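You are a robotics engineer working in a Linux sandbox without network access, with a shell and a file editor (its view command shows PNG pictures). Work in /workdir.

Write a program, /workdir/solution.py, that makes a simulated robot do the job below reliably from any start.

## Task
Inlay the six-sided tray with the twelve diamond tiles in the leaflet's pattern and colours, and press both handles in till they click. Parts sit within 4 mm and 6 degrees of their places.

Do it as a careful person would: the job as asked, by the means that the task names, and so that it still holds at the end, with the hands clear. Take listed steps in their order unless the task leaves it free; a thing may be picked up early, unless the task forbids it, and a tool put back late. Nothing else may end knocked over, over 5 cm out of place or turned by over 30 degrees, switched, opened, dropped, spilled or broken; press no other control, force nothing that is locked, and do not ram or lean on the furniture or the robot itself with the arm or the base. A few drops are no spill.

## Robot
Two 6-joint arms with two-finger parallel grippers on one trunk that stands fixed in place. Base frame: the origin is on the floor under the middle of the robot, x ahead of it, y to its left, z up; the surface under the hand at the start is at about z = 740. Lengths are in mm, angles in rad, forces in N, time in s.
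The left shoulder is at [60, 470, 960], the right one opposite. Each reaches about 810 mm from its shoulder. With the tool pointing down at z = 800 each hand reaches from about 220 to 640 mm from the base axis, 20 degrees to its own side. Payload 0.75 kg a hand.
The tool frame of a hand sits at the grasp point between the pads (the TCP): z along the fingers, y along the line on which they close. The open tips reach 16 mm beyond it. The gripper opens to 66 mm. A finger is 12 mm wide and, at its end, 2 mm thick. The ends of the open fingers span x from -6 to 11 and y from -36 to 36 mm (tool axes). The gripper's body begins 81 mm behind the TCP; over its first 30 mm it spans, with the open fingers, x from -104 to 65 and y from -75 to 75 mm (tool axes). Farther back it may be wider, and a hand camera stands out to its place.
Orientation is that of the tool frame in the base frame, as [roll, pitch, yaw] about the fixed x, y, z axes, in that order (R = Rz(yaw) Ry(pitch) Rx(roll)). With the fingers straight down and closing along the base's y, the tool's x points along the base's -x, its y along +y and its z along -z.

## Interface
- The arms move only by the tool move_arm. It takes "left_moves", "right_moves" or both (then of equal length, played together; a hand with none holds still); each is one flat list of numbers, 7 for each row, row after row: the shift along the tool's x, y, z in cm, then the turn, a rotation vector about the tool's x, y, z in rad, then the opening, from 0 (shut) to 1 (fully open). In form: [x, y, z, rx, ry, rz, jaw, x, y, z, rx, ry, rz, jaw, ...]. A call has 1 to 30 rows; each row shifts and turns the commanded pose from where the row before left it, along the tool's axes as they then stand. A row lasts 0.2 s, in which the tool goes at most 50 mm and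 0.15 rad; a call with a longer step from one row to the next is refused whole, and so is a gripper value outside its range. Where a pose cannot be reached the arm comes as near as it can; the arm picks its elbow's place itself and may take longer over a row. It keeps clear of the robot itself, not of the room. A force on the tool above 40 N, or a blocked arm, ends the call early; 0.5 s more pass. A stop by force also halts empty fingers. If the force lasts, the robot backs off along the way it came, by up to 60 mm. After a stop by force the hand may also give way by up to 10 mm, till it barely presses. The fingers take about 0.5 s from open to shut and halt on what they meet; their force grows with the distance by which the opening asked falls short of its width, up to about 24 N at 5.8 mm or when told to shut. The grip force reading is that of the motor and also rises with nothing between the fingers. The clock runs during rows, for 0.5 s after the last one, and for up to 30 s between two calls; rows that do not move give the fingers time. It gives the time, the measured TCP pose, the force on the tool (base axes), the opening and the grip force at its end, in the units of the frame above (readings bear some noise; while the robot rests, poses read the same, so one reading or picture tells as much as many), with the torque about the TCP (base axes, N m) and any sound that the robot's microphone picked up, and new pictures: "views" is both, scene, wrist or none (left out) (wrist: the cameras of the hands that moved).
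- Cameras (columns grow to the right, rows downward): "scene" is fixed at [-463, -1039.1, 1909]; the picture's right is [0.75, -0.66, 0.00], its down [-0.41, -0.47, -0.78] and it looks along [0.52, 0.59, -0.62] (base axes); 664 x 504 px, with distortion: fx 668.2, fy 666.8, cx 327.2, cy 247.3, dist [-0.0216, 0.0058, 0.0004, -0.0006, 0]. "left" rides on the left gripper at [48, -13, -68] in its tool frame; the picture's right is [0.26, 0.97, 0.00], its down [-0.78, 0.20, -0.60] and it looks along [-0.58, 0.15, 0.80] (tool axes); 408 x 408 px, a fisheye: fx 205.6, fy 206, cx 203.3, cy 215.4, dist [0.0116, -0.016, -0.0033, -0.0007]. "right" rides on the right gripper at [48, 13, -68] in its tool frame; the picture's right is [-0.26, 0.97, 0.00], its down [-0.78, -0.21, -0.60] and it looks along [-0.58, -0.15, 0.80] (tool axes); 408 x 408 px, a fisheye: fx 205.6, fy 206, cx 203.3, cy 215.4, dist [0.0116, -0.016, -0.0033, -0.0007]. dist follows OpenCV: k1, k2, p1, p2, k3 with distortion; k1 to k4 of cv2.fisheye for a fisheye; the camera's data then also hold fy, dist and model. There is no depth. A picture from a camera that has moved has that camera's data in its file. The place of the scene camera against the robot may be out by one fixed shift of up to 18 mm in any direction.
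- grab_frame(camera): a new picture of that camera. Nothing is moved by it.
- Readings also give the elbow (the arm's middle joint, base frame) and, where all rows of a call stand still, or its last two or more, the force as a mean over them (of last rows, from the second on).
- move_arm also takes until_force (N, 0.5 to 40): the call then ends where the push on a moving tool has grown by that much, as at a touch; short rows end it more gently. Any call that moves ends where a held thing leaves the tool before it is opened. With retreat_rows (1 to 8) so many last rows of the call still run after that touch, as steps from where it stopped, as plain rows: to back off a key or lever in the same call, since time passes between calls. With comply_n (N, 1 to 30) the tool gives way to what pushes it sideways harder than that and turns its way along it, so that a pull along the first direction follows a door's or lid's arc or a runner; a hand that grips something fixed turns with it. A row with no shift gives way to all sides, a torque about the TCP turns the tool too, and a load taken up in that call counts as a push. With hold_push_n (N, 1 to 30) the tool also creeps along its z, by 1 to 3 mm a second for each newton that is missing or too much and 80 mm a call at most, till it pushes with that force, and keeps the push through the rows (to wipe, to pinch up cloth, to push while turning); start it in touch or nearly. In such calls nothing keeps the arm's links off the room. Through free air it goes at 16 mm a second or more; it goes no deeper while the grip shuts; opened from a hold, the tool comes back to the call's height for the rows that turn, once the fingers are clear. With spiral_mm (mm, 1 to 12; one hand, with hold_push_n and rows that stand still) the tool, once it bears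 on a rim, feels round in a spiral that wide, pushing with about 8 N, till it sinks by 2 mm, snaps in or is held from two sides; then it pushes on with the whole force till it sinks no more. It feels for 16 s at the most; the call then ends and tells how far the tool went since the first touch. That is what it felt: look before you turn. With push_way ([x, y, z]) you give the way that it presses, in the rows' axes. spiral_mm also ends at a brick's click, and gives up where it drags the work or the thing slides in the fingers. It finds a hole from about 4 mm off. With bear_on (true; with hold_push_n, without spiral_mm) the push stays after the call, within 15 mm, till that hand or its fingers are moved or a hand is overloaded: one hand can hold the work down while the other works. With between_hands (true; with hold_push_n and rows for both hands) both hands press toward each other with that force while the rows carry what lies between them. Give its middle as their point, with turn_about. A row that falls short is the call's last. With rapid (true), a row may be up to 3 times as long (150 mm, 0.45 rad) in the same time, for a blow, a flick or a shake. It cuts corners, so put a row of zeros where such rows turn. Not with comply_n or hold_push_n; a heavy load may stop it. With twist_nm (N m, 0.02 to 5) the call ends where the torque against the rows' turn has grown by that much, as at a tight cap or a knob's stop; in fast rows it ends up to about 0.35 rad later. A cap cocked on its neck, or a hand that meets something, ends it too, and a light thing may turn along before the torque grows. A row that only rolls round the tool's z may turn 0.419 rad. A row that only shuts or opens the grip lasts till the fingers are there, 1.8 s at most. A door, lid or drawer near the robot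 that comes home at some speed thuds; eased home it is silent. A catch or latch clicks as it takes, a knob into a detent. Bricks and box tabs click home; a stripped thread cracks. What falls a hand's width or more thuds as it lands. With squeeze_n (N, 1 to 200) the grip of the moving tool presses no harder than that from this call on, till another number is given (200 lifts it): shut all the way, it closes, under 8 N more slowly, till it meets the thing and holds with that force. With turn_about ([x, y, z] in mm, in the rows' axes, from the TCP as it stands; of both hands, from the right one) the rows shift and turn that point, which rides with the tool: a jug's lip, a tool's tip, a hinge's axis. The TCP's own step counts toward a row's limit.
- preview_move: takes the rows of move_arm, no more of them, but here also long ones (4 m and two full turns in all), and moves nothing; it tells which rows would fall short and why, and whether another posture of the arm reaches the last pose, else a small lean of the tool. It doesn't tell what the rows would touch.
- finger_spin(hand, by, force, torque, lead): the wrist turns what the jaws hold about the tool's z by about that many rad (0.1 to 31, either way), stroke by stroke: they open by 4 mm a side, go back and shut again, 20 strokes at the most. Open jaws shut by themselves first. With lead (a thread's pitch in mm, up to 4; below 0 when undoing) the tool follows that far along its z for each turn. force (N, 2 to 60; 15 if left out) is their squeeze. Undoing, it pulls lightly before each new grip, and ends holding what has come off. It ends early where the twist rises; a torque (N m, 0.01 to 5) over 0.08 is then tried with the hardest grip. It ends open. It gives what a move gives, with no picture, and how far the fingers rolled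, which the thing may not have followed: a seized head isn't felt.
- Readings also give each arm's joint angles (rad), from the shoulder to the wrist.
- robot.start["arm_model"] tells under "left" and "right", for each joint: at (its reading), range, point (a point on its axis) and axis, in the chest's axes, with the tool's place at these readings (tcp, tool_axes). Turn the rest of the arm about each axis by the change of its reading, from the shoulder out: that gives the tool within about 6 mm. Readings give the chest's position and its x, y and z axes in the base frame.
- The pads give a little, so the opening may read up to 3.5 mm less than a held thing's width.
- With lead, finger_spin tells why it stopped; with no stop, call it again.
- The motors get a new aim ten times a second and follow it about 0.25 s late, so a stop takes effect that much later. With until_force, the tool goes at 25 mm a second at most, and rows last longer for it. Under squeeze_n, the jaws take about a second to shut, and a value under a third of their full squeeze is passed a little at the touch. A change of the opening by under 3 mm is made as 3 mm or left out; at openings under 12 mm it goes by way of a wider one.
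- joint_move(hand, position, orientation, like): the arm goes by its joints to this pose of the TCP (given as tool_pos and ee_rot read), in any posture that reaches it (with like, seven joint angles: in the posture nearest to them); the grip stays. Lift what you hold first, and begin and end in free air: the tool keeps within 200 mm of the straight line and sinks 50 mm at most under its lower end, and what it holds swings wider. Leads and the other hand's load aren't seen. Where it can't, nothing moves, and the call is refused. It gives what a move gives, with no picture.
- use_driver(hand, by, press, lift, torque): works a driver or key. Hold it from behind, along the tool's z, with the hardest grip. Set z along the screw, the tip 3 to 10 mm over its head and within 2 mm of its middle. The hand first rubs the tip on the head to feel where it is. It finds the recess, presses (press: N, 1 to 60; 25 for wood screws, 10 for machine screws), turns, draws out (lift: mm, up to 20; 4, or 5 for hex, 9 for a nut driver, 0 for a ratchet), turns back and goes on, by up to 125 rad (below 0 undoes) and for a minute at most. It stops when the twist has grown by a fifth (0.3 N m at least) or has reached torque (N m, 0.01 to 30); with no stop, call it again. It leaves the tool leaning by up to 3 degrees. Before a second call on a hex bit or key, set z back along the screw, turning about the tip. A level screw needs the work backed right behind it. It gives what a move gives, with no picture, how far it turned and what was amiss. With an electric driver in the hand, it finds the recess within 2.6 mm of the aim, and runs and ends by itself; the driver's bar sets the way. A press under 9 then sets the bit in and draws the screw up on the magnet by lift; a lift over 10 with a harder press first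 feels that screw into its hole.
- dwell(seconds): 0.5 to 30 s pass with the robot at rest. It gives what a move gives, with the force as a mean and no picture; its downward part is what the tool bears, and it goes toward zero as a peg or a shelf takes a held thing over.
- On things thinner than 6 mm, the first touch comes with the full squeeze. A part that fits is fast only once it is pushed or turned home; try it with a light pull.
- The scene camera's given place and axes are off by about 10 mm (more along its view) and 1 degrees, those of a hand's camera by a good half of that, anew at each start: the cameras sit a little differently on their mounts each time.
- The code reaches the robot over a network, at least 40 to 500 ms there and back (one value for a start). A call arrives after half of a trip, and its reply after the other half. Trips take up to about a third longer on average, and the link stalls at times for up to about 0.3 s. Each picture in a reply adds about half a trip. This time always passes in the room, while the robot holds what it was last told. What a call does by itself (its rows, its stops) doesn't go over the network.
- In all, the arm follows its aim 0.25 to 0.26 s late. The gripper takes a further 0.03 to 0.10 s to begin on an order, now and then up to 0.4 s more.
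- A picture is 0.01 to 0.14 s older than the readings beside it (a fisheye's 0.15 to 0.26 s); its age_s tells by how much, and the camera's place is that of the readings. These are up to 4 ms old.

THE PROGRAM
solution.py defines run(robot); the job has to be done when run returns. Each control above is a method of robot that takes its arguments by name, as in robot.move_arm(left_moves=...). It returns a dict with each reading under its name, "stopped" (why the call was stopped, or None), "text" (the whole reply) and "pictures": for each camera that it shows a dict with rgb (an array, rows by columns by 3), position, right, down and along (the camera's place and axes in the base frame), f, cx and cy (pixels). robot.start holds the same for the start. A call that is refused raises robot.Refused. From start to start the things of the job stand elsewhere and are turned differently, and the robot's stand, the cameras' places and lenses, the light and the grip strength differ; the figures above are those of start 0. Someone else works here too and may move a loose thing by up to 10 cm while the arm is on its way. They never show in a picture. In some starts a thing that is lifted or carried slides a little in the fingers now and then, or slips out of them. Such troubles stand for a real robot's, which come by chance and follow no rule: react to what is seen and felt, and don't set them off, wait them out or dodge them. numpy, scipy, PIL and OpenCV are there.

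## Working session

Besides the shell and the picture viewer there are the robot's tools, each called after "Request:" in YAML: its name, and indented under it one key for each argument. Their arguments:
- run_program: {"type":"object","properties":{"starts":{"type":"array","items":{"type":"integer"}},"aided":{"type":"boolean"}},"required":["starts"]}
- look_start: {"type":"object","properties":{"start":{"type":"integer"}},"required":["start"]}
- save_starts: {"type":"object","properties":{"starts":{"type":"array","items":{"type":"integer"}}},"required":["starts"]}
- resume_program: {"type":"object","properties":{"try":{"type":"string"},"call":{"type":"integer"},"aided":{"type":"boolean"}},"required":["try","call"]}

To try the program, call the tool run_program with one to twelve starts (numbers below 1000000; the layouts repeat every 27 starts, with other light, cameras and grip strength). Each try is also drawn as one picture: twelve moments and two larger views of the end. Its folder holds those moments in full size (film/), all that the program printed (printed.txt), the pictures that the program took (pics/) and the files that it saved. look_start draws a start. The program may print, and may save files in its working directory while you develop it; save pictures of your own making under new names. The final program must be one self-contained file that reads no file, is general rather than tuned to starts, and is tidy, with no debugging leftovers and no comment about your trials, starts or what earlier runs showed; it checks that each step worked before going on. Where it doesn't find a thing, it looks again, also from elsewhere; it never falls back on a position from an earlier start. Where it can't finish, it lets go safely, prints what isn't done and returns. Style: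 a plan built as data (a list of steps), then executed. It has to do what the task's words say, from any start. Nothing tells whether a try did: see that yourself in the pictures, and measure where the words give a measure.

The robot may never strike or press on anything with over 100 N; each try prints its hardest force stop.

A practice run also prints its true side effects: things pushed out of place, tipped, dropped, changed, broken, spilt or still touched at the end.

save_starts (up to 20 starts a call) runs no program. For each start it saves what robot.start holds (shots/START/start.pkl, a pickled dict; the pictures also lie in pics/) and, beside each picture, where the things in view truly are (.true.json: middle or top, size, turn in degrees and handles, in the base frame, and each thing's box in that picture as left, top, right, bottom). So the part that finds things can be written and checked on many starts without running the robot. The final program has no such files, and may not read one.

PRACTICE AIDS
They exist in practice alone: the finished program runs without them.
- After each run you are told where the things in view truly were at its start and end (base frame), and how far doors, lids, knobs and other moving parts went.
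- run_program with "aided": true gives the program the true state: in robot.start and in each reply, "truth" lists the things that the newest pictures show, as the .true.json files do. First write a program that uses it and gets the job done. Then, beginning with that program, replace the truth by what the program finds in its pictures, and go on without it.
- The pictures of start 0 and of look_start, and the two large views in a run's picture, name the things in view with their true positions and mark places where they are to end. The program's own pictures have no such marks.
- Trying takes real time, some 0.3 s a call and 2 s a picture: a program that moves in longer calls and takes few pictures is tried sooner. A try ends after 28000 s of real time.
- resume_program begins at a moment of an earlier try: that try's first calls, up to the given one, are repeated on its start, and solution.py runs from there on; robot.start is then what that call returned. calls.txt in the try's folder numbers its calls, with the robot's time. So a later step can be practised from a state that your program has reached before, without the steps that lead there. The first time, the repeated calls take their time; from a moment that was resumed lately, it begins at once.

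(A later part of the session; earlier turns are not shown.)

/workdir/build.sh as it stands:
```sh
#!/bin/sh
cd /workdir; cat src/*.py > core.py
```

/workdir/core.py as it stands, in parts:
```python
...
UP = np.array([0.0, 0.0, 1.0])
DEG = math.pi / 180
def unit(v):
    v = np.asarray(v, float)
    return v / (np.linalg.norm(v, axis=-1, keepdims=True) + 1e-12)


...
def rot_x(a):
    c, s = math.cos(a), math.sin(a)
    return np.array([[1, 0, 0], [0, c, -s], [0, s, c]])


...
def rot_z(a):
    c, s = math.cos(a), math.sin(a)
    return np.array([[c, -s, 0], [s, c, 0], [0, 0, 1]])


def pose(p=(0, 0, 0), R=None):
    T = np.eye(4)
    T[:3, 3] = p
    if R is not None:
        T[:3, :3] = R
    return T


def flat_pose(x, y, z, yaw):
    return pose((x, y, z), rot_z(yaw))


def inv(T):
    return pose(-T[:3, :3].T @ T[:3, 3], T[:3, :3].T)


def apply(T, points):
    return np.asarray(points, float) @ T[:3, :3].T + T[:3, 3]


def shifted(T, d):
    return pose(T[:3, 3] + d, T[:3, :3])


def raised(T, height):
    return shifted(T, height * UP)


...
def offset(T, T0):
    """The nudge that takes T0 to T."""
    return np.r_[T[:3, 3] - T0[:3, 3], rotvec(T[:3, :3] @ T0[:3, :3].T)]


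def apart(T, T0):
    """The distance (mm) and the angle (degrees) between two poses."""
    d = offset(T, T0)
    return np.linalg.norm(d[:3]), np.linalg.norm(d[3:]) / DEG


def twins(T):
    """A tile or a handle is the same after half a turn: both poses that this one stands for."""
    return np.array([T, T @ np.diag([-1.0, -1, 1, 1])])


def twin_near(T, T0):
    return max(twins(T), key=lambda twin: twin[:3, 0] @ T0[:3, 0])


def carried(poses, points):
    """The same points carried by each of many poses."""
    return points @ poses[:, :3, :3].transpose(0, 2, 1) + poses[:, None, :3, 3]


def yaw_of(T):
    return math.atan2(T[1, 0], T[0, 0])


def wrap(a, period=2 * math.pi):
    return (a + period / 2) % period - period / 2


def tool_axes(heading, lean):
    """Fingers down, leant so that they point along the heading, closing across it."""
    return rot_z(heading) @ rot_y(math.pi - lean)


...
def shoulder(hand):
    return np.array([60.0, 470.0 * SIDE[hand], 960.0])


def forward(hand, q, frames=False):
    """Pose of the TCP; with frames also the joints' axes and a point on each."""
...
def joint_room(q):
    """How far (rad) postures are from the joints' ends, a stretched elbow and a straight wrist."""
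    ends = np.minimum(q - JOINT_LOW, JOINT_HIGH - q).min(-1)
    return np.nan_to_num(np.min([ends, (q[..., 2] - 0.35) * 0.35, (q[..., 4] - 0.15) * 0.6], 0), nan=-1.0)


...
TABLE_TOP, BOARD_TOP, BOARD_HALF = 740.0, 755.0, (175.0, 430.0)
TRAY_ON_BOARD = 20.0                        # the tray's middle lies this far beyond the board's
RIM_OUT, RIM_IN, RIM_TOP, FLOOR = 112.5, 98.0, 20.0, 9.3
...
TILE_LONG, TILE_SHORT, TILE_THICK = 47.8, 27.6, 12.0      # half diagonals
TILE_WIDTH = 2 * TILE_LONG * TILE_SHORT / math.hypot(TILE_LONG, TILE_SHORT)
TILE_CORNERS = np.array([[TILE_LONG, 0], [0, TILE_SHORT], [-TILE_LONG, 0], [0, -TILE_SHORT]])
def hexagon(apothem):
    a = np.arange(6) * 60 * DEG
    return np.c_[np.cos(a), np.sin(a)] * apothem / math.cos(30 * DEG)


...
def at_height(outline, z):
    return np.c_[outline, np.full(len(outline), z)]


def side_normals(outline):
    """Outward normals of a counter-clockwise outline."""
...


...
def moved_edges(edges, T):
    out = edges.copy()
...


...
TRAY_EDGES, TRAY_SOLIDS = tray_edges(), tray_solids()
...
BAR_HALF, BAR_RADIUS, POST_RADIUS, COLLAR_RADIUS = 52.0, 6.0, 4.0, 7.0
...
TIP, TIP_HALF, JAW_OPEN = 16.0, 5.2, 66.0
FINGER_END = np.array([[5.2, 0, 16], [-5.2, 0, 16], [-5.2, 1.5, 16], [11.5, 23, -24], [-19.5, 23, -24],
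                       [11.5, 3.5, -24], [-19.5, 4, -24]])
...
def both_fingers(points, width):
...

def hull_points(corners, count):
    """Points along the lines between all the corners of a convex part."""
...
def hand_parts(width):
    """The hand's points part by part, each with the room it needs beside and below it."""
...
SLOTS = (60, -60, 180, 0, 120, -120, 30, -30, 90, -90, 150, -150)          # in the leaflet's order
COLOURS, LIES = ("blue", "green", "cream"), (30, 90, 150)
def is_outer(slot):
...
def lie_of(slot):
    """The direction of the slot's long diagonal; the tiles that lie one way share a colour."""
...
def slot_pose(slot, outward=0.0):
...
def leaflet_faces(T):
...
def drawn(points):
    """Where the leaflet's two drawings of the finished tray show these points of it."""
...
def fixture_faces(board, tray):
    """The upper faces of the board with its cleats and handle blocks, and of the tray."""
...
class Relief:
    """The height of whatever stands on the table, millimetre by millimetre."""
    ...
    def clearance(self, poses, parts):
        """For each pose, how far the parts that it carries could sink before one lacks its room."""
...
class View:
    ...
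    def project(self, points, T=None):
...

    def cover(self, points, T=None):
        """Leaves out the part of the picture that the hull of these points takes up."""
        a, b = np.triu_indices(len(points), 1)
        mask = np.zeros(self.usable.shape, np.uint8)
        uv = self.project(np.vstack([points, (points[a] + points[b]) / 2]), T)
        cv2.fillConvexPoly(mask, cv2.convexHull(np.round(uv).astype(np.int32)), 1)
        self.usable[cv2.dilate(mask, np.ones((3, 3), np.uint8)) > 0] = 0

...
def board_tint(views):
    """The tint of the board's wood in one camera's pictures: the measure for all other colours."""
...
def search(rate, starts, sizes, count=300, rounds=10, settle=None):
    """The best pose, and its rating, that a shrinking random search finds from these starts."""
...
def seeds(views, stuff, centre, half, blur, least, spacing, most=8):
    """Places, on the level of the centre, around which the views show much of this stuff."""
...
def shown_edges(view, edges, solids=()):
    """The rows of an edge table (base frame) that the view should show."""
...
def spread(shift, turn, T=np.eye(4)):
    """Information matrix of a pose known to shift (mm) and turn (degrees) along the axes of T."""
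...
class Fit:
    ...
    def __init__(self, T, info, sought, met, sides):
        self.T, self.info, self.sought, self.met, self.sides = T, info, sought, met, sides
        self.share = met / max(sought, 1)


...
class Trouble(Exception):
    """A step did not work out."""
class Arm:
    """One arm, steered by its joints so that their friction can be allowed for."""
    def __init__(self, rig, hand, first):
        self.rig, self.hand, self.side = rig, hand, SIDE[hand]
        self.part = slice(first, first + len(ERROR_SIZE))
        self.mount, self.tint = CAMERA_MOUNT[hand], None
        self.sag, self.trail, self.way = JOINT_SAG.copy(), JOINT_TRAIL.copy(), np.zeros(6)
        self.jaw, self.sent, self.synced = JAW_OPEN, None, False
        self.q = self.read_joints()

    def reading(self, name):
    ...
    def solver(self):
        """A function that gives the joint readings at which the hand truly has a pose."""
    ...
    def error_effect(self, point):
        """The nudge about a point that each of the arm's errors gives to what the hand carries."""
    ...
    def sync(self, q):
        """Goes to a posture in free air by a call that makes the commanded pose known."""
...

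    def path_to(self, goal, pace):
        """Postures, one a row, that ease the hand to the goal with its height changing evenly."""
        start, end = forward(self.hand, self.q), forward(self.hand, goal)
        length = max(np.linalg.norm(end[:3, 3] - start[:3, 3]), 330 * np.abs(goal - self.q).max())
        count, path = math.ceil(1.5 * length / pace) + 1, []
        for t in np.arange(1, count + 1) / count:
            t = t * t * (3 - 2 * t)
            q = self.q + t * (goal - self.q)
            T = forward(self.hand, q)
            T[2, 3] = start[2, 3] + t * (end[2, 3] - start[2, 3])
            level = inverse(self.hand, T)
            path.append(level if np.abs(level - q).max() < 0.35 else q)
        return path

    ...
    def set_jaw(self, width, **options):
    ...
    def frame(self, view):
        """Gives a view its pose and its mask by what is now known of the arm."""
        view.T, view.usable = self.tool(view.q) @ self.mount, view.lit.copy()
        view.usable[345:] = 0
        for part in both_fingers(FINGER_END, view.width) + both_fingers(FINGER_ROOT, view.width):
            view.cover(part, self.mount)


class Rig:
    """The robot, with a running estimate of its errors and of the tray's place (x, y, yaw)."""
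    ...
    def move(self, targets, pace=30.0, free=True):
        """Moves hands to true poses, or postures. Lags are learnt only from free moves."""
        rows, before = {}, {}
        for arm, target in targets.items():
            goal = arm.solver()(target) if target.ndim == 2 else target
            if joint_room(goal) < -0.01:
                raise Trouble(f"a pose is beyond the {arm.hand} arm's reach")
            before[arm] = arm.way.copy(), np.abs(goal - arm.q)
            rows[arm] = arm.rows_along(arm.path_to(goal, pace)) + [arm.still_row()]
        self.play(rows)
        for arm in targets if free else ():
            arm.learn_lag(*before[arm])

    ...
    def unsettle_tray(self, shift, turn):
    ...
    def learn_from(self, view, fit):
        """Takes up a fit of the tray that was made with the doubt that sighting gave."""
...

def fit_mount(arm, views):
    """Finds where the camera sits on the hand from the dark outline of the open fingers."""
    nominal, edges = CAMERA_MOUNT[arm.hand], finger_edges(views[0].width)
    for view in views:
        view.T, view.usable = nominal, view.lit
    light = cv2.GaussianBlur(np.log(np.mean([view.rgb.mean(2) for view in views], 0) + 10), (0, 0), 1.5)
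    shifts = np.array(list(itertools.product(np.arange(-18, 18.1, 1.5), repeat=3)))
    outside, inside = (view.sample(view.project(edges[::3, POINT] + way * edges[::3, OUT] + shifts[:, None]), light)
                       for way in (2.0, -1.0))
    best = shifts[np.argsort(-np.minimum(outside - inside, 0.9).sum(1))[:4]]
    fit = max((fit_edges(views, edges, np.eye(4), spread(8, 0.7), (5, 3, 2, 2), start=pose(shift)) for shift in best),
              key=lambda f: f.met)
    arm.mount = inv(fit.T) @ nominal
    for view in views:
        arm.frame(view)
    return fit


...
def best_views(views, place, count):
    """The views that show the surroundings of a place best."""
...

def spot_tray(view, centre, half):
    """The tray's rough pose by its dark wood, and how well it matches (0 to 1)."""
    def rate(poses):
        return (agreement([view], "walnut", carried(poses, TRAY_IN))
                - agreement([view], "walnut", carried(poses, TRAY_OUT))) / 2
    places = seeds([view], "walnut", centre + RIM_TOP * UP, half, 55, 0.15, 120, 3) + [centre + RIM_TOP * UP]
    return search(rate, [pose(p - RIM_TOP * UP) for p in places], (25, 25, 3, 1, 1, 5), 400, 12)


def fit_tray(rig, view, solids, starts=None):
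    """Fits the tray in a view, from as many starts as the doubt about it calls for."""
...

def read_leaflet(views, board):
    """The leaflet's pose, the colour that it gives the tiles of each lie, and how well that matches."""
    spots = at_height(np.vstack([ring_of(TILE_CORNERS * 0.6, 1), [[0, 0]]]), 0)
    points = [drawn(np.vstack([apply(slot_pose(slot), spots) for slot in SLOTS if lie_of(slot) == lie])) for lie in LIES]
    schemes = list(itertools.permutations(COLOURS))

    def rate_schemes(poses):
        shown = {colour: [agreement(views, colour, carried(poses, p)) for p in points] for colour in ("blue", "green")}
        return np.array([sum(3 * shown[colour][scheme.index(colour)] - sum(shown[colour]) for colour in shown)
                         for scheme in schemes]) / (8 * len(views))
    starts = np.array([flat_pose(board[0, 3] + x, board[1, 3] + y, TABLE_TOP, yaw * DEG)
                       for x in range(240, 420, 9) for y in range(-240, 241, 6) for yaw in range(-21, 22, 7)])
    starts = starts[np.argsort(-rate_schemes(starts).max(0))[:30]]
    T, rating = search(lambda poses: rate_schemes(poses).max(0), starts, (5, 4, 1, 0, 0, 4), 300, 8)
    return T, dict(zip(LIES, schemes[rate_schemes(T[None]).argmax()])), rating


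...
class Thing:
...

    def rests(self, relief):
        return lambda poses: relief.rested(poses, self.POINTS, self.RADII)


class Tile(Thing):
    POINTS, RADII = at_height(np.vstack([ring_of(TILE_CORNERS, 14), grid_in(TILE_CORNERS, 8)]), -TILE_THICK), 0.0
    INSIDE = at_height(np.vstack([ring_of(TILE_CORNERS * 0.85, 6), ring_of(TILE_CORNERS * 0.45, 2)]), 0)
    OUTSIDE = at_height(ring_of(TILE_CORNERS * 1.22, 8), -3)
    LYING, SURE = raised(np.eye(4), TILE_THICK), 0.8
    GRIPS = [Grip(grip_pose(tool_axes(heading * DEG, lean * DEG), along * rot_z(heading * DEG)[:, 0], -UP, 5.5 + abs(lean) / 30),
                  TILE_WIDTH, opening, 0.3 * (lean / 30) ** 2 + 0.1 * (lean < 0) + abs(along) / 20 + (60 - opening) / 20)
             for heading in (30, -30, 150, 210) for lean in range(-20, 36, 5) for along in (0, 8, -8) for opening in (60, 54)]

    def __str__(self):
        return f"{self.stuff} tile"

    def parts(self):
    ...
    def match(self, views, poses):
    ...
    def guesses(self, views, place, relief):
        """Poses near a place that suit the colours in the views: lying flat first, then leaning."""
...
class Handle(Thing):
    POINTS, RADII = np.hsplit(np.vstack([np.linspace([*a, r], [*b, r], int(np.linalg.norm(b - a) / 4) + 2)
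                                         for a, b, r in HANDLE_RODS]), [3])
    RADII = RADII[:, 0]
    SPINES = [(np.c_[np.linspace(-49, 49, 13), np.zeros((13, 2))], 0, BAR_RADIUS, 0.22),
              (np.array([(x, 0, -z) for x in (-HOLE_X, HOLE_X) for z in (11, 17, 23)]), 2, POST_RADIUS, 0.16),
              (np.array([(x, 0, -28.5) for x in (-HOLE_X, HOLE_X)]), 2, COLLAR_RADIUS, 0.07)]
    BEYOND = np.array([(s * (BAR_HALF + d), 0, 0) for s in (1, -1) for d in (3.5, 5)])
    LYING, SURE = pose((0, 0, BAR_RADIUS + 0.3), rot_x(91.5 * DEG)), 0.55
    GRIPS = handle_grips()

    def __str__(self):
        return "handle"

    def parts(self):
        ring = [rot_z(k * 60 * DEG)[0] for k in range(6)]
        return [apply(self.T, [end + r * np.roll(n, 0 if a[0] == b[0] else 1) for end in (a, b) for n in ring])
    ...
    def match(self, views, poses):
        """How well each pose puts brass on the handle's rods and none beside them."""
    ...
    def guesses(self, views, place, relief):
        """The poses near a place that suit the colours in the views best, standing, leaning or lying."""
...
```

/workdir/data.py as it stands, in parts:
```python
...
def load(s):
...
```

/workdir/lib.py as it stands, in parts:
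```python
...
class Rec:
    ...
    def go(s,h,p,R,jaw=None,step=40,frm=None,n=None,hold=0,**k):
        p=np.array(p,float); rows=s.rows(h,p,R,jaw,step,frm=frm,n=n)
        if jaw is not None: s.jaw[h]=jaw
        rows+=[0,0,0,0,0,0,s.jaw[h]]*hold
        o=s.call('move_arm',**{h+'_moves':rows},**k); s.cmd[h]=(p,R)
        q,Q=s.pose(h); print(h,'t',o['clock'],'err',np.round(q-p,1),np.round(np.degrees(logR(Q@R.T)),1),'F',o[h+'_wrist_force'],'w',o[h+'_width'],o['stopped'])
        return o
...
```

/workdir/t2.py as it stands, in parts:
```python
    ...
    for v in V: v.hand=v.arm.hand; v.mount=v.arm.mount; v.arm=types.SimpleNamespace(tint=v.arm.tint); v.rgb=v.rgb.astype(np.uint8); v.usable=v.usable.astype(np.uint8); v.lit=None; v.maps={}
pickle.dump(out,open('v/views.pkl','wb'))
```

```bash
cd /workdir && python - <<'E'
def sub(f,a,b):
    s=open(f).read(); assert s.count(a)==1,(f,a,s.count(a)); open(f,'w').write(s.replace(a,b))
f='/workdir/src/e_arm.py'
sub(f,'''        self.jaw, self.sent, self.synced = JAW_OPEN, None, False
''','''        self.jaw, self.sent, self.synced = JAW_OPEN, None, False
        self.load, self.grip = None, None           # what the hand holds, and how
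''')
s=open(f).read()
s+='''
    def learn_level(self, view, fit, level):
        """Takes up a fit of a thing if its height and tilt suit this pose of one that lies flat."""
        J = np.zeros((3, len(self.state)))
        J[:, view.arm.part] = -view.arm.error_effect(fit.T[:3, 3])[2:5]
        miss = offset(fit.T, level)[2:5]
        doubt = J @ self.doubt @ J.T + (np.linalg.inv(fit.info) + np.linalg.inv(spread(0.5, 0.3)))[2:5, 2:5]
        if miss @ np.linalg.solve(doubt, miss) > 16:
            return False
        gain, seen = self.doubt @ J.T @ np.linalg.inv(doubt), inv(view.T) @ fit.T
        self.state += gain @ miss
        self.doubt -= gain @ doubt @ gain.T
        view.arm.frame(view)
        fit.T = view.T @ seen
        return True

'''
open(f,'w').write(s)
E
cat > src/g_bench.py <<'E'


# ---------------------------------------------------------------- the work place

BOARD_GUESS = np.array([520.0, 25.0, BOARD_TOP])
LEAST_ROOM = 0.08                   # joint room that a planned pose has to leave


class Lost(Trouble):
    """A thing is not where it was last seen."""


def backed(T, distance):
    """The hand drawn back as nearly upward as the plane of its fingers allows."""
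    return shifted(T, distance * unit(UP - T[2, 1] * T[:3, 1]))


class Bench:
    """What is known of the board and the things on it, and the means to look at them."""

    def __init__(self, robot):
        self.rig = Rig(robot)
        self.arms, self.things = self.rig.arms, []
        self.board = self.leaflet = self.scheme = None

    def lying(self, *without):
        """The things that no hand holds."""
        return [thing for thing in self.things if thing not in without + tuple(arm.load for arm in self.arms)]

    def relief(self, *without):
        faces = [face for thing in self.lying(*without) for face in thing.faces()]
        faces += [] if self.board is None else fixture_faces(self.board, self.rig.tray)
        return Relief(faces + ([] if self.leaflet is None else leaflet_faces(self.leaflet)))

    def solids_near(self, place, reach, *without):
        return [solid for thing in self.lying(*without) if np.linalg.norm(thing.place - place) < reach
                for solid in thing.solids()]

    def arm_near(self, place):
        return min(self.arms, key=lambda arm: np.linalg.norm(place - shoulder(arm.hand)))

    # ---- getting about

    def park_pose(self, arm):
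        return pose((340, 470 * arm.side, 980), tool_axes(0, 0))

    def park(self, arm):
        if apart(arm.tool(), self.park_pose(arm))[0] > 60:
            self.travel(arm, self.park_pose(arm))

    def travel(self, arm, goal):
        """Takes a hand to a pose in free air by the lowest way that is clear; the other hand gives room."""
        other, = [a for a in self.arms if a is not arm]
        if np.linalg.norm(goal[:2, 3] - other.tool()[:2, 3]) < 420 and apart(goal, self.park_pose(arm))[0] > 1:
            self.park(other)
        relief, parts, start = self.relief(), hand_parts(max(arm.jaw, arm.reading("width"))), arm.tool()
        if arm.load:
            parts.append((apply(inv(arm.grip), arm.load.POINTS), 10, np.max(arm.load.RADII)))
        parts, solve = [(points, 10, below) for points, _, below in parts], arm.solver()
        for level in (0, 830, 860, 900, 950, 1000):
            first, last = (raised(T, max(0, level - T[2, 3])) for T in (start, goal))
            if min(joint_room(solve(first)), joint_room(solve(last))) < -0.01:
                continue
            way = np.array([arm.tool(q) for q in arm.path_between(solve(first), solve(last), 15)])
            if relief.clearance(way, parts).min() > 8:
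                break
        else:
            first, last = self.park_pose(arm), raised(goal, 30)
            arm.go(raised(start, 30), 20)
        for T in [T for T, end in ((first, start), (last, goal)) if apart(T, end)[0] > 1] + [goal]:
            arm.go(T, 40)

    def viewpoint(self, arm, point, distance, aside=0.0, heading=None):
        """A pose from which the hand's camera sees a point from about this far, clear of the fingers."""
        solve, relief = arm.solver(), self.relief()
        radial = math.atan2(*(point - shoulder(arm.hand))[1::-1])
        for farther, lean in itertools.product((1, 1.25, 1.6, 2), (0, 10, 20, 30, 38)):
            R = tool_axes(radial if heading is None else heading, lean * DEG)
            T = pose(point - R @ (arm.mount[:3, 3] + farther * distance * unit([-0.2, aside, 1])), R)
            if joint_room(solve(T)) > LEAST_ROOM and relief.clearance(T[None], hand_parts(JAW_OPEN))[0] > 20:
                return T
        raise Trouble("there is no place to look from")

    # ---- looking

    def look(self, arm):
        """A picture, from which the grip on a held thing and the arm's errors are brought up to date."""
        view = arm.look()
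        if arm.load:
            self.check_grip(view)
            self.mask(view)
        view.has_tray = self.calibrate(view)
        self.mask(view)
        return view

    def look_at(self, arm, point, distance, aside=0.0, heading=None):
        arm.jaw = JAW_OPEN
        self.travel(arm, self.viewpoint(arm, point, distance, aside, heading))
        return self.look(arm)

    def mask(self, view):
        arm = view.arm
        if arm.load:
            arm.load.T = arm.tool() @ inv(arm.grip)
            for part in arm.load.parts():
                view.cover(part)

    def calibrate(self, view, starts=None):
        """Learns from the tray, if the view shows enough of it, where the hand is against it."""
        tray = self.rig.tray
        solids = self.solids_near(tray[:3, 3], 200)
        if np.linalg.norm(view.T[:3, 3] - tray[:3, 3]) > 450:
            return False
        if len(shown_edges(view, moved_edges(TRAY_EDGES, tray), solids)) < 60:
            return False
        view.fit = fit = fit_tray(self.rig, view, solids, starts)
        if fit.share < 0.55 or fit.met < 50:
            return False
        self.rig.learn_from(view, fit)
        return True

    def check_grip(self, view):
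        """Measures how the held thing lies in the fingers."""
        arm = view.arm
        thing, tool = arm.load, arm.tool()
        if arm.reading("width") < min(grip.width for grip in thing.GRIPS) - 5:
            raise Trouble(f"the {thing} has slipped out of the fingers")
        expected, info = tool @ inv(arm.grip), spread((4, 1, 3), (3, 6, 3), tool)
        fit = thing.fit(view, expected, info, (8, 5, 3, 2, 2))
        if not thing.trusts(fit):
            guess, _ = search(lambda poses: thing.match([view], poses), [expected], (5, 5, 5, 9, 9, 9), 400, 12)
            fit = max(fit, thing.fit(view, guess, spread(3, 5)), key=lambda f: f.met)
        if not thing.trusts(fit):
            raise Trouble(f"the {thing} cannot be made out in the fingers")
        arm.grip = inv(fit.T) @ tool

    def find_tray(self, arm):
        """Looks at the tray from close by, wherever it may have got to."""
        for distance, heading in ((230, -60), (260, -35), (300, -15)):
            self.travel(arm, self.viewpoint(arm, apply(self.rig.tray, [0, 40 * arm.side, 15]), distance,
                                            heading=heading * arm.side * DEG))
            view = arm.look()
            T, _ = spot_tray(view, self.rig.tray[:3, 3], (120, 120))
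            if self.calibrate(view, [T, self.rig.tray]) and view.fit.share > 0.65:
                return view
        raise Trouble("the tray was not found")

    def get_ready(self):
        """Measures the cameras and the arms, finds the tray and reads the leaflet."""
        rig, spots = self.rig, []
        for arm in sorted(self.arms, key=lambda arm: -abs(arm.tool()[1, 3])):
            arm.sync(arm.solver()(self.park_pose(arm)))
        outlook = {arm: pose((430, 150 * arm.side, 1000), tool_axes(-30 * arm.side * DEG, 10 * DEG)) for arm in self.arms}
        for arm in self.arms:
            views = [arm.look()]
            for T in (shifted(outlook[arm], (-20, 130 * arm.side, 0)), outlook[arm]):
                self.travel(arm, T)
                views.append(arm.look())
            if fit_mount(arm, views).share < 0.6:
                raise Trouble(f"the {arm.hand} hand's fingers cannot be made out")
            arm.tint = board_tint(views)
            spots.append(spot_tray(views[-1], BOARD_GUESS, (220, 270)))
        T, _ = max(spots, key=lambda spot: spot[1])
        rig.state[:3] = [T[0, 3], T[1, 3], wrap(yaw_of(T), math.pi)]
        rig.unsettle_tray(20, 3)
        views = []
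        for arm in self.arms[::-1]:
            self.find_tray(arm)
            self.travel(arm, outlook[arm])
            views.append(self.look(arm))
        self.board = rig.tray @ pose((-TRAY_ON_BOARD, 0, 0))
        self.leaflet, self.scheme, rating = read_leaflet(views, self.board)
        if rating < 0.15:
            raise Trouble("the leaflet could not be read")

    # ---- finding the loose things

    def locate(self, thing, views, place):
        """The best fit, in the first view, of a thing that lies somewhere near a place."""
        best, solids = None, self.solids_near(place, 130, thing)
        for T in thing.guesses(views, place, self.relief(thing)):
            fit = thing.fit(views[0], T, spread(3, 4), solids=solids)
            best = fit if best is None or fit.merit > best.merit else best
            if thing.trusts(best) and best.share > 0.93:
                break
        return best

    def accept(self, thing, view, fit):
        """Gives a thing its fitted pose; one that lies flat on the board also tells how the hand stands."""
        T = fit.T = twin_near(fit.T, thing.T)
        for lying in twins(thing.LYING):
            level = flat_pose(T[0, 3], T[1, 3], BOARD_TOP, yaw_of(T @ inv(lying))) @ lying
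            if (apart(level, T)[1] < 5 and (self.relief(thing).height(apply(level, thing.POINTS), 2) == BOARD_TOP).all()
                    and self.rig.learn_level(view, fit, level)):
                break
        thing.T = fit.T

    def refind(self, thing, view):
        """Fits a thing near its known pose; tells whether it was there."""
        fit = thing.fit(view, thing.T, spread(4, 4), (9, 6, 4, 2.5, 2), self.solids_near(thing.place, 130, thing))
        if thing.trusts(fit):
            self.accept(thing, view, fit)
        return thing.trusts(fit)

    def places_of(self, thing, views, centre, half):
        """Where the views show a thing's stuff that belongs to no other known thing."""
        others = [other for other in self.lying(thing) if other.stuff == thing.stuff or isinstance(thing, Tile)]
        for view in views:
            view.arm.frame_mask(view)
            view.cover(hull_points(np.vstack(leaflet_faces(self.leaflet)), 7))
            for part in [part for other in others for part in other.parts()]:
                view.cover(part, grow=2)
        places = seeds(views, thing.stuff, np.r_[centre[:2], BOARD_TOP + 10], half, *thing.SEEDS)
        for view in views:
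            view.arm.frame_mask(view)
        return places

    def study(self, thing, place, earlier=()):
        """Looks closely from two sides at a place; tells whether the thing was found about there."""
        arm = self.arm_near(place)
        views = [self.look_at(arm, place, 175, aside) for aside in (0.45, -0.45)][::-1]
        for seed in self.places_of(thing, views, place, (130, 130))[:3]:
            near = best_views(views, seed, 2)
            fit = self.locate(thing, near + best_views(earlier, seed, 2), seed)
            if fit and thing.trusts(fit):
                thing.T = fit.T
                self.accept(thing, near[0], fit) if near[0] is views[0] else None
                return True
        return False

    def survey(self):
        """Finds every loose thing afresh, and looks from further places while one is missing."""
        self.things = [thing for thing in self.things if thing.home is not None]
        wanted = [Tile(self.rig, colour, self.board) for colour in COLOURS for _ in range(4)]
        wanted += [Handle(self.rig, "brass", self.board) for _ in range(2)]
        for thing in self.things:
            wanted.remove(next(other for other in wanted if other.stuff == thing.stuff))
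        views = []
        for outlooks in ([(-40, 290, 310), (150, 310, 290), (0, 60, 290)],
                         [(-110, 200, 210), (-110, 400, 210), (40, 420, 210), (190, 400, 210), (120, 220, 210), (0, 50, 200)]):
            for arm in self.arms:
                views += [self.look_at(arm, apply(self.board, [x, y * arm.side, 5]), distance, heading=0.0)
                          for x, y, distance in outlooks]
            for closely in (False, True):
                tried = []
                for thing in list(wanted):
                    if (closely or isinstance(thing, Tile)) and self.seek(thing, views, closely, tried):
                        self.things.append(thing)
                        wanted.remove(thing)
            if not wanted:
                return
        raise Trouble("not found: " + ", ".join(map(str, wanted)))

    def seek(self, thing, views, closely, tried):
        """Finds one more thing of a kind: a flat tile in the survey's views, others by a closer look."""
        for place in self.places_of(thing, views, self.board[:3, 3], (270, 530)):
            if any(stuff == thing.stuff and np.linalg.norm(place - p) < 30 for stuff, p in tried):
                continue
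            if closely and self.study(thing, place, views):
                return True
            near = best_views(views, place, 2)
            if not closely and near:
                T = next(thing.guesses(near, place, self.relief()))
                fit = thing.fit(near[0], T, spread((4, 4, 2), (1, 1, 6)), solids=self.solids_near(place, 130))
                inside = np.abs(apply(inv(self.board), fit.T[:3, 3]))[:2] < np.array(BOARD_HALF) - 10
                if thing.trusts(fit) and fit.share > 0.88 and inside.all():
                    thing.T = flat_pose(*fit.T[:2, 3], T[2, 3], yaw_of(fit.T))
                    return True
            tried.append((thing.stuff, place))
        return False
E
cat > src/h_plan.py <<'E'


# ---------------------------------------------------------------- choosing grips

Carry = namedtuple("Carry", "cost thing arm grip goal")


def strain(arm, poses):
    """A cost for having the hand at each pose, which grows toward the end of the arm's reach."""
    room = joint_room(arm.solver()(poses))
    return np.where(room > LEAST_ROOM, 0.03 / np.maximum(room, LEAST_ROOM), np.inf)


def grip_costs(arm, grips, T, relief):
    """What each grip costs an arm on a thing at this pose; infinite where the hand cannot get there."""
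    poses = T @ np.array([grip.T for grip in grips])
    costs = np.maximum(strain(arm, poses), strain(arm, pose(35 * UP) @ poses)) + 0.2 * (1 + poses[:, 2, 2])
    openings = np.array([grip.opening for grip in grips])
    for opening in set(openings):
        chosen = np.isfinite(costs) & (openings == opening)
        if chosen.any():
            gap = relief.clearance(poses[chosen], hand_parts(opening))
            costs[chosen] += np.where(gap > 0, 0.1 * np.exp(-gap), np.inf)
    return costs


class Ways:
    """The ways in which either arm can take a thing where it lies, and bring it to a goal."""

    def __init__(self, bench, thing, goal):
        self.bench, self.thing, self.relief = bench, thing, bench.relief(thing)
        own = np.array([grip.cost for grip in thing.GRIPS])
        self.goals = [] if goal is None else twins(goal)
        self.take = {arm: own + grip_costs(arm, thing.GRIPS, thing.T, self.relief) for arm in bench.arms}
        self.bring = {(arm, k): own + 2 * grip_costs(arm, thing.GRIPS, T, self.relief)
                      for arm in bench.arms for k, T in enumerate(self.goals)}

    def direct(self):
        """The best carry straight to the goal, if there is one."""
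        carries = []
        for (arm, k), bring in self.bring.items():
            costs = self.take[arm] + bring
            carries.append(Carry(costs.min(), self.thing, arm, self.thing.GRIPS[costs.argmin()], self.goals[k]))
        return cheapest(carries)

    def free_spots(self):
        """Poses in which the thing could lie on the bare board with room around it."""
        spots = np.array([self.bench.board @ flat_pose(x, y, 0, yaw * DEG) @ self.thing.LYING
                          for x in range(-140, 141, 20) for y in range(-380, 381, 20) for yaw in range(0, 360, 15)])
        points = carried(spots, self.thing.POINTS[::2])
        return spots[(self.relief.height(points, 14) == BOARD_TOP).all(1) & (self.relief.height(points) == BOARD_TOP).all(1)]

    def options_at(self, spots, costs):
        """For each spot the cheapest of the grips that have these costs (by arm): its cost, arm and grip."""
        bare, grips, table, options = Relief([]), self.thing.GRIPS, [], []
        for arm, cost in costs:
            fitting = [k for k in np.argsort(cost) if np.isfinite(cost[k])][:150]
            for k, flip in itertools.product(fitting, twins(np.eye(4))):
                held = flip @ grips[k].T
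                if len([o for o in options if o[0] is arm]) < 60 and bare.clearance(
                        raised(self.thing.LYING @ held, TABLE_TOP)[None], hand_parts(grips[k].opening))[0] > 0:
                    table.append(cost[k] + strain(arm, spots @ held))
                    options.append((arm, grips[k], flip))
        if not options:
            return np.full(len(spots), np.inf), []
        return np.min(table, 0), [options[k] for k in np.argmin(table, 0)]

    def relay(self):
        """The best carry to a spot on the board from which the goal can be reached, if there is one."""
        spots = self.free_spots()
        if not len(spots):
            return None
        costs, first = self.options_at(spots, self.take.items())
        hops = [first]
        if len(self.goals):
            onward, second = self.options_at(spots, [(arm, cost) for (arm, _), cost in self.bring.items()])
            costs, hops = costs + onward, [first, second]
        costs = costs + np.linalg.norm(spots[:, :2, 3] - self.thing.place[:2], axis=1) / 4000
        for k in np.argsort(costs)[:min(400, np.isfinite(costs).sum())]:
            if all(self.relief.clearance((spots[k] @ flip @ grip.T)[None], hand_parts(grip.opening + 4))[0] > -0.7
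                   for _, grip, flip in (hop[k] for hop in hops)):
                arm, grip, flip = first[k]
                return Carry(costs[k], self.thing, arm, grip, spots[k] @ flip)
        return None


def cheapest(carries):
    return min((carry for carry in carries if carry and np.isfinite(carry.cost)), key=lambda c: c.cost, default=None)


def outline_of(T):
    return apply(T, at_height(TILE_CORNERS, 0))[:, :2]


def easiest_entry(slot, neighbours):
    """The pose near a slot at which a tile has most room between the rim and these poses of tiles."""
    aim = slot_pose(slot, 0.0 if is_outer(slot) else 1.2)
    shifts = np.array(list(itertools.product(np.arange(-4, 4.1, 0.25), repeat=2)))
    own = outline_of(aim)
    corners = own + shifts[:, None]
    room = RIM_IN - (corners @ side_normals(hexagon(RIM_IN)).T).max((1, 2))
    for other in map(outline_of, neighbours):
        normals = np.vstack([side_normals(own), side_normals(other)])
        room = np.minimum(room, ((other @ normals.T).min(0) - (corners @ normals.T).max(1)).max(1))
    best = np.argmax(np.minimum(room, 2.2) - 0.1 * np.linalg.norm(shifts, axis=1))
    return shifted(aim, [*shifts[best], 0]), room[best]
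E
cat > src/i_job.py <<'E'


# ---------------------------------------------------------------- the work


class Job(Bench):
    """The skills of the job."""

    def pick(self, carry):
        """Takes up a thing; tells False if it lay otherwise than the carry was planned for."""
        thing, arm, grip, planned = carry.thing, carry.arm, carry.grip, carry.thing.T
        arm.jaw = JAW_OPEN
        self.travel(arm, backed(planned @ grip.T, 65))
        if not self.refind(thing, self.look(arm)):
            if not self.study(thing, thing.place):
                raise Lost(f"a {thing} has gone from its place")
            return False
        if np.greater(apart(thing.T, planned), (8, 6)).any():
            return False
        arm.jaw = grip.opening
        arm.go(backed(thing.T @ grip.T, 22), 20)
        seen = thing.T
        if not self.refind(thing, self.look(arm)) or np.greater(apart(thing.T, seen), (6, 6)).any():
            self.back_off(arm)
            return False
        arm.go(backed(thing.T @ grip.T, 8), 10)
        arm.go(thing.T @ grip.T, 6, free=False)
        width = arm.set_jaw(0)
        if not grip.width - 4.5 < width < grip.width + 2.5:
            arm.set_jaw(max(grip.opening, width + 6))
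            self.back_off(arm)
            return False
        arm.load, arm.grip, thing.home = thing, inv(thing.T) @ arm.tool(), None
        arm.go(raised(arm.tool(), 45), 12)
        return True

    def back_off(self, arm, distance=45):
        arm.go(backed(arm.tool(), distance), 15)

    def let_go(self, arm):
        arm.load.T = arm.tool() @ inv(arm.grip)
        arm.load = None
        arm.set_jaw(arm.reading("width") + 9)

    def put_down(self, carry):
        """Lays the held thing on the board."""
        arm, thing = carry.arm, carry.thing
        self.travel(arm, raised(carry.goal @ carry.grip.T, 35))
        self.look(arm)
        T = carry.goal @ arm.grip
        if apart(arm.grip, carry.grip.T)[1] > 12 or joint_room(arm.solver()(T)) < 0.02:
            T = carry.goal @ carry.grip.T
        parts = hand_parts(arm.reading("width")) + [(apply(inv(arm.grip), thing.POINTS), 0, np.max(thing.RADII) - 0.5)]
        T = raised(T, -self.relief().clearance(T[None], parts)[0])
        arm.go(raised(T, 8), 12)
        arm.go(T, 6, free=False)
        self.let_go(arm)
        self.back_off(arm)

    def fetch(self, things, goal):
        """Gets one of the things into a hand that can bring it to the goal, by way of the board if need be."""
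        for _ in range(8):
            ways = [Ways(self, thing, goal) for thing in things]
            carry = cheapest(way.direct() for way in ways)
            relay = cheapest(way.relay() for way in ways) if carry is None else None
            if carry is None and relay is None:
                raise Trouble(f"no {things[0]} can be brought to its place")
            if self.pick(carry or relay):
                if carry:
                    return carry
                self.put_down(relay)
        raise Trouble(f"no {things[0]} could be taken up")

    def lay_tile(self, slot):
        colour = self.scheme[lie_of(slot)]
        tiles = [thing for thing in self.things if thing.stuff == colour and thing.home is None]
        carry = self.fetch(tiles, raised(self.rig.tray @ slot_pose(slot), 8))
        arm, tile = carry.arm, carry.thing
        entry, _ = easiest_entry(slot, [thing.kept for thing in self.lying() if isinstance(thing, Tile) and thing.in_tray])
        turned = inv(self.rig.tray) @ carry.goal

        def hand_at(local, height):
            return raised(self.rig.tray @ twin_near(local, turned), height) @ arm.grip
        self.travel(arm, hand_at(entry, 45))
        for height in (20, 15):
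            if not self.look(arm).has_tray:
                raise Trouble("the tray cannot be made out")
            arm.go(hand_at(entry, height), 10, within=1.0 if height == 15 else None)
        height = 0.8 - apply(arm.grip, np.vstack(both_fingers(FINGER_END, TILE_WIDTH)))[:, 2].min()
        miss = arm.go(hand_at(entry, height), 5, free=False)
        final = slot_pose(slot, 1.6)
        if apart(final, entry)[0] > 1.2:
            arm.go(hand_at(final, height), 5, free=False)
        self.let_go(arm)
        tile.T = self.rig.tray @ twin_near(final, turned)
        self.back_off(arm, 40)
        arm.set_jaw(JAW_OPEN)
        view = self.look(arm)
        if not self.refind(tile, view):
            raise Trouble("the tile cannot be made out in the tray")
        tile.home = slot
E
python - <<'E'
def sub(f,a,b):
    s=open(f).read(); assert s.count(a)==1,(f,a,s.count(a)); open(f,'w').write(s.replace(a,b))
f='/workdir/src/e_arm.py'
sub(f,'''    def path_to(self, goal, pace):
        """Postures, one a row, that ease the hand to the goal with its height changing evenly."""
        start, end = forward(self.hand, self.q), forward(self.hand, goal)
        length = max(np.linalg.norm(end[:3, 3] - start[:3, 3]), 330 * np.abs(goal - self.q).max())''','''    def path_between(self, origin, goal, pace):
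        """Postures, one a row, that ease the hand to the goal with its height changing evenly."""
        start, end = forward(self.hand, origin), forward(self.hand, goal)
        length = max(np.linalg.norm(end[:3, 3] - start[:3, 3]), 330 * np.abs(goal - origin).max())''')
sub(f,'q = self.q + t * (goal - self.q)','q = origin + t * (goal - origin)')
sub(f,'arm.path_to(goal, pace)','arm.path_between(arm.q, goal, pace)')
sub(f,'''        """Gives a view its pose and its mask by what is now known of the arm."""
        view.T, view.usable = self.tool(view.q) @ self.mount, view.lit.copy()
''','''        """Gives a view its pose by what is now known of the arm."""
        view.T = self.tool(view.q) @ self.mount
        self.frame_mask(view)

    def frame_mask(self, view):
        view.usable = view.lit.copy()
''')
f='/workdir/src/d_vision.py'
sub(f,'def cover(self, points, T=None):','def cover(self, points, T=None, grow=1):')
sub(f,'np.ones((3, 3), np.uint8)) > 0] = 0','np.ones((3, 3), np.uint8), iterations=grow) > 0] = 0')
sub(f,'        self.share = met / max(sought, 1)\n','        self.share, self.merit = met / max(sought, 1), met - 0.6 * sought\n')
f='/workdir/src/f_find.py'
sub(f,'''    def rests(self, relief):''','''    def trusts(self, fit):
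        return fit.share >= self.LEAST_SHARE and fit.met >= self.LEAST_MET

    def rests(self, relief):''')
sub(f,'LYING, SURE = raised(np.eye(4), TILE_THICK), 0.8','LYING, LEAST_SHARE, LEAST_MET, SEEDS = raised(np.eye(4), TILE_THICK), 0.78, 34, (12, 0.3, 55)')
sub(f,'LYING, SURE = pose((0, 0, BAR_RADIUS + 0.3), rot_x(91.5 * DEG)), 0.55','LYING, LEAST_SHARE, LEAST_MET, SEEDS = pose((0, 0, BAR_RADIUS + 0.3), rot_x(91.5 * DEG)), 0.52, 50, (18, 0.05, 90)')
E
cat > dev.py <<'E'
"""dev harness: traces calls, saves views"""
import sys,os,pickle,time,traceback,functools,types
import core
from core import *
import dbg
LOG=None; ST=dict(n=0,views=[],job=None,truth={})
def log(*a):
    global LOG
    if LOG is None: LOG=open('log.txt','w')
    j=ST['job']; print(f"{j.rig.now['clock']:.0f}" if j else '',*a,file=LOG,flush=True)
def fp(T): return f"({T[0,3]:.1f},{T[1,3]:.1f},{T[2,3]:.1f} y{yaw_of(T)/DEG:.1f} t{math.acos(min(1,abs(T[2,2])))/DEG:.1f})"
def fmt(x):
    if isinstance(x,Thing): return f"{x.stuff}{fp(x.T)}"
    if isinstance(x,Arm): return x.hand[0].upper()
    if isinstance(x,Carry):
        H=x.thing.T@x.grip.T; return f"<{x.cost:.2f} {fmt(x.thing)} {fmt(x.arm)} w{x.grip.width:.0f}/{x.grip.opening} c{x.grip.cost:.2f} tool-tilt{math.acos(-H[2,2])/DEG:.0f} ->{fp(x.goal)}>"
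    if isinstance(x,Fit): return f"fit{fp(x.T)} {x.met}/{x.sought}"
    if isinstance(x,View): return f"view{getattr(x,'n','')}"
    if isinstance(x,np.ndarray): return fp(x) if x.shape==(4,4) else str(np.round(x,1).tolist()) if x.size<10 else 'arr'
    if isinstance(x,(list,tuple)): return '['+' '.join(fmt(y) for y in x[:6])+']'
    if isinstance(x,(float,np.floating)): return f'{x:.2f}'
    if isinstance(x,(Bench,Rig,Ways,Relief,dict)): return ''
    return str(x)
DEPTH=[0]
def trace(owner,name,enter=False,args=True):
    f=getattr(owner,name)
    @functools.wraps(f)
    def g(*a,**k):
        s=' '.join(fmt(x) for x in a) if args else ''
        if enter: log(' '*DEPTH[0]+'>',name,s)
        DEPTH[0]+=1; t=time.process_time()
        try: r=f(*a,**k)
        except Exception as e:
            DEPTH[0]-=1; log(' '*DEPTH[0]+'!',name,repr(e)); raise
        DEPTH[0]-=1; t=time.process_time()-t
        if not enter or r is not None: log(' '*DEPTH[0]+'<',name,'' if enter else s,'=',fmt(r),f'[{t:.1f}s]' if t>1 else '')
        return r
    setattr(owner,name,g)
def install(verbose=True):
    look=Arm.look
    def look2(self):
        v=look(self); v.n=ST['n']; ST['n']+=1; v.truth=self.rig.now.get('truth'); v.drawn=[]; ST['views'].append(v); return v
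    Arm.look=look2
    fe=core.fit_edges
    def fe2(views,edges,T,info,reaches,solids=(),judge=None,start=None):
        f=fe(views,edges,T,info,reaches,solids,judge,start); v=views[0]
        if hasattr(v,'drawn'):
            rows=edges(apply(inv(f.T),v.T[:3,3])) if callable(edges) else edges
            rows=shown_edges(v,moved_edges(rows,f.T),solids(f.T) if callable(solids) else solids)
            v.drawn.append((v.project(rows[:,:3]) if len(rows) else np.zeros((0,2)),f.met,f.sought,'tray' if edges is TRAY_EDGES else 'thing'))
        return f
    core.fit_edges=fe2
    init=Bench.__init__
    def init2(self,robot): init(self,robot); ST['job']=self
    Bench.__init__=init2
    call=Rig.call
    def call2(self,name,**k):
        r=call(self,name,**k)
        if r.get('stopped'): log('STOP',r['stopped'])
        for l in r.get('text','').split('\n'):
            if any(w in l.lower() for w in('click','thud','sound','heard','crack')): log('SOUND',l[:200])
        return r
    Rig.call=call2
    cg=Bench.check_grip
    def cg2(self,view):
        g=view.arm.grip; cg(self,view); d=offset(inv(view.arm.grip),inv(g)); log(' '*DEPTH[0]+' grip',fmt(view),'shift(tool)',d[:3].round(1),'turn',(d[3:]/DEG).round(1),[x[1:3] for x in view.drawn],'w',view.width)
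    Bench.check_grip=cg2
    lf=Rig.learn_from
    def lf2(self,view,fit):
        d=offset(fit.T,self.tray); log(' '*DEPTH[0]+' tray',fmt(view),fit.met,fit.sought,d[:3].round(1),(d[3:]/DEG).round(2)); lf(self,view,fit)
    Rig.learn_from=lf2
    rf=Bench.refind
    def rf2(self,thing,view):
        T=thing.T; r=rf(self,thing,view); d=offset(thing.T,T); log(' '*DEPTH[0]+' refind',fmt(view),fmt(thing),r,view.drawn[-1][1:3],d[:3].round(1),(d[3:]/DEG).round(1)); return r
    Bench.refind=rf2
    go=Arm.go
    def go2(self,T,pace=30.0,within=None,free=True):
        m=go(self,T,pace,within,free)
        if within or not free: log(' '*DEPTH[0]+' go',fmt(self),fp(T),'miss',m[:3].round(1),(m[3:]/DEG).round(1),'F',self.reading('wrist_force'))
        return m
    Arm.go=go2
    for n in('get_ready','survey','study','find_tray','pick','put_down','lay_tile','fetch'): trace(Job if n in Job.__dict__ else Bench,n,True,n!='fetch')
    for o,n in((Arm,'set_jaw'),(Bench,'locate'),(core,'easiest_entry')): trace(o,n)
    for o,n in((core,'fit_mount'),(core,'read_leaflet'),(core,'spot_tray'),(Ways,'relay')): trace(o,n,args=False)
def finish():
    out=[]
    for v in ST['views']:
        out.append(dict(n=v.n,rgb=v.rgb.astype(np.uint8),T=v.T,focal=v.focal,centre=v.centre,dist=v.dist,usable=np.packbits(v.usable>0),hand=v.arm.hand,tint=v.arm.tint,mount=v.arm.mount,width=v.width,q=v.q,drawn=v.drawn,truth=v.truth))
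    pickle.dump(out,open('views.pkl','wb'))
    j=ST['job']
    for t in j.things:
        if isinstance(t,Tile) and t.home is not None:
            d=offset(twin_near(t.kept,slot_pose(t.home)),slot_pose(t.home)); r=rot_z(-t.home*DEG)@d[:3]; log('FINAL',t.home,t.stuff,'out,side,z',r.round(1),(d[3:]/DEG).round(1))
def wrapped(body):
    def run(robot):
        install()
        try: body(robot)
        except Exception: log(traceback.format_exc()); print(traceback.format_exc()[-600:])
        finally: finish()
    return run
E
cat > solution.py <<'E'
import sys; sys.path.insert(0,'/workdir')
from dev import *
def body(robot):
    j=Job(robot); j.get_ready(); log(j.scheme,fp(j.rig.tray)); j.survey()
    for t in j.things: log('THING',fmt(t))
    for slot in SLOTS: j.lay_tile(slot)
    for a in j.arms: j.park(a)
run=wrapped(body)
E
./build.sh; python -c "import dev"
```

```text
(no output)
```

Request:
run_program:
  starts: [20]
  aided: true

```text
start 20: the program ran to its end; ended at 742 s after 339 calls; force stops 0; side effects: none; picture: runs/011_start20/film.png
truly, at the start (base frame, mm): cream diamond tile middle [350.0, 257.0, 761.0], turned -86.0 degrees; cream diamond tile middle [560.0, -173.0, 761.0], turned -90.0 degrees; cream diamond tile middle [448.0, 377.0, 761.0], turned -88.0 degrees; cream diamond tile middle [448.0, -327.0, 761.0], turned -93.0 degrees; green diamond tile middle [438.0, -207.0, 761.0], turned -95.0 degrees; green diamond tile middle [522.0, 421.0, 761.0], turned 94.0 degrees; green diamond tile middle [576.0, -400.0, 761.0], turned 3.0 degrees; green diamond tile middle [339.0, 380.0, 761.0], turned 7.0 degrees; blue diamond tile middle [633.0, 446.0, 761.0], turned 18.0 degrees; blue diamond tile middle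 [350.0, -207.0, 761.0], turned -93.0 degrees; blue diamond tile middle [438.0, 257.0, 761.0], turned -86.0 degrees; blue diamond tile middle [333.0, -364.0, 761.0], turned -100.0 degrees; brass handle middle [715.0, 317.0, 747.0], turned -10.0 degrees; brass handle middle [610.0, -305.0, 781.0], turned 0.0 degrees; six-sided tray middle [495.0, 25.0, 765.0], turned -90.0 degrees; inlay carrying board middle [475.0, 25.0, 753.0], turned -90.0 degrees
truly, at the end (base frame, mm): cream diamond tile middle [579.0, 25.0, 769.0], turned 90.0 degrees; cream diamond tile middle [494.0, -23.0, 769.0], turned -91.0 degrees; cream diamond tile middle [410.0, 25.0, 769.0], turned 89.0 degrees; cream diamond tile middle [494.0, 74.0, 769.0], turned 90.0 degrees; green diamond tile middle [536.0, -48.0, 769.0], turned -150.0 degrees; green diamond tile middle [453.0, 98.0, 769.0], turned 30.0 degrees; green diamond tile middle [452.0, 1.0, 769.0], turned 30.0 degrees; green diamond tile middle [535.0, 49.0, 769.0], turned -150.0 degrees; blue diamond tile middle [537.0, 1.0, 769.0], turned -30.0 degrees; blue diamond tile middle [452.0, -47.0, 769.0], turned -30.0 degrees; blue diamond tile middle [536.0, 97.0, 769.0], turned 150.0 degrees; blue diamond tile middle [452.0, 51.0, 769.0], turned -30.0 degrees; brass handle middle [715.0, 317.0, 747.0], turned -10.0 degrees; brass handle middle [610.0, -305.0, 781.0], turned 0.0 degrees
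```

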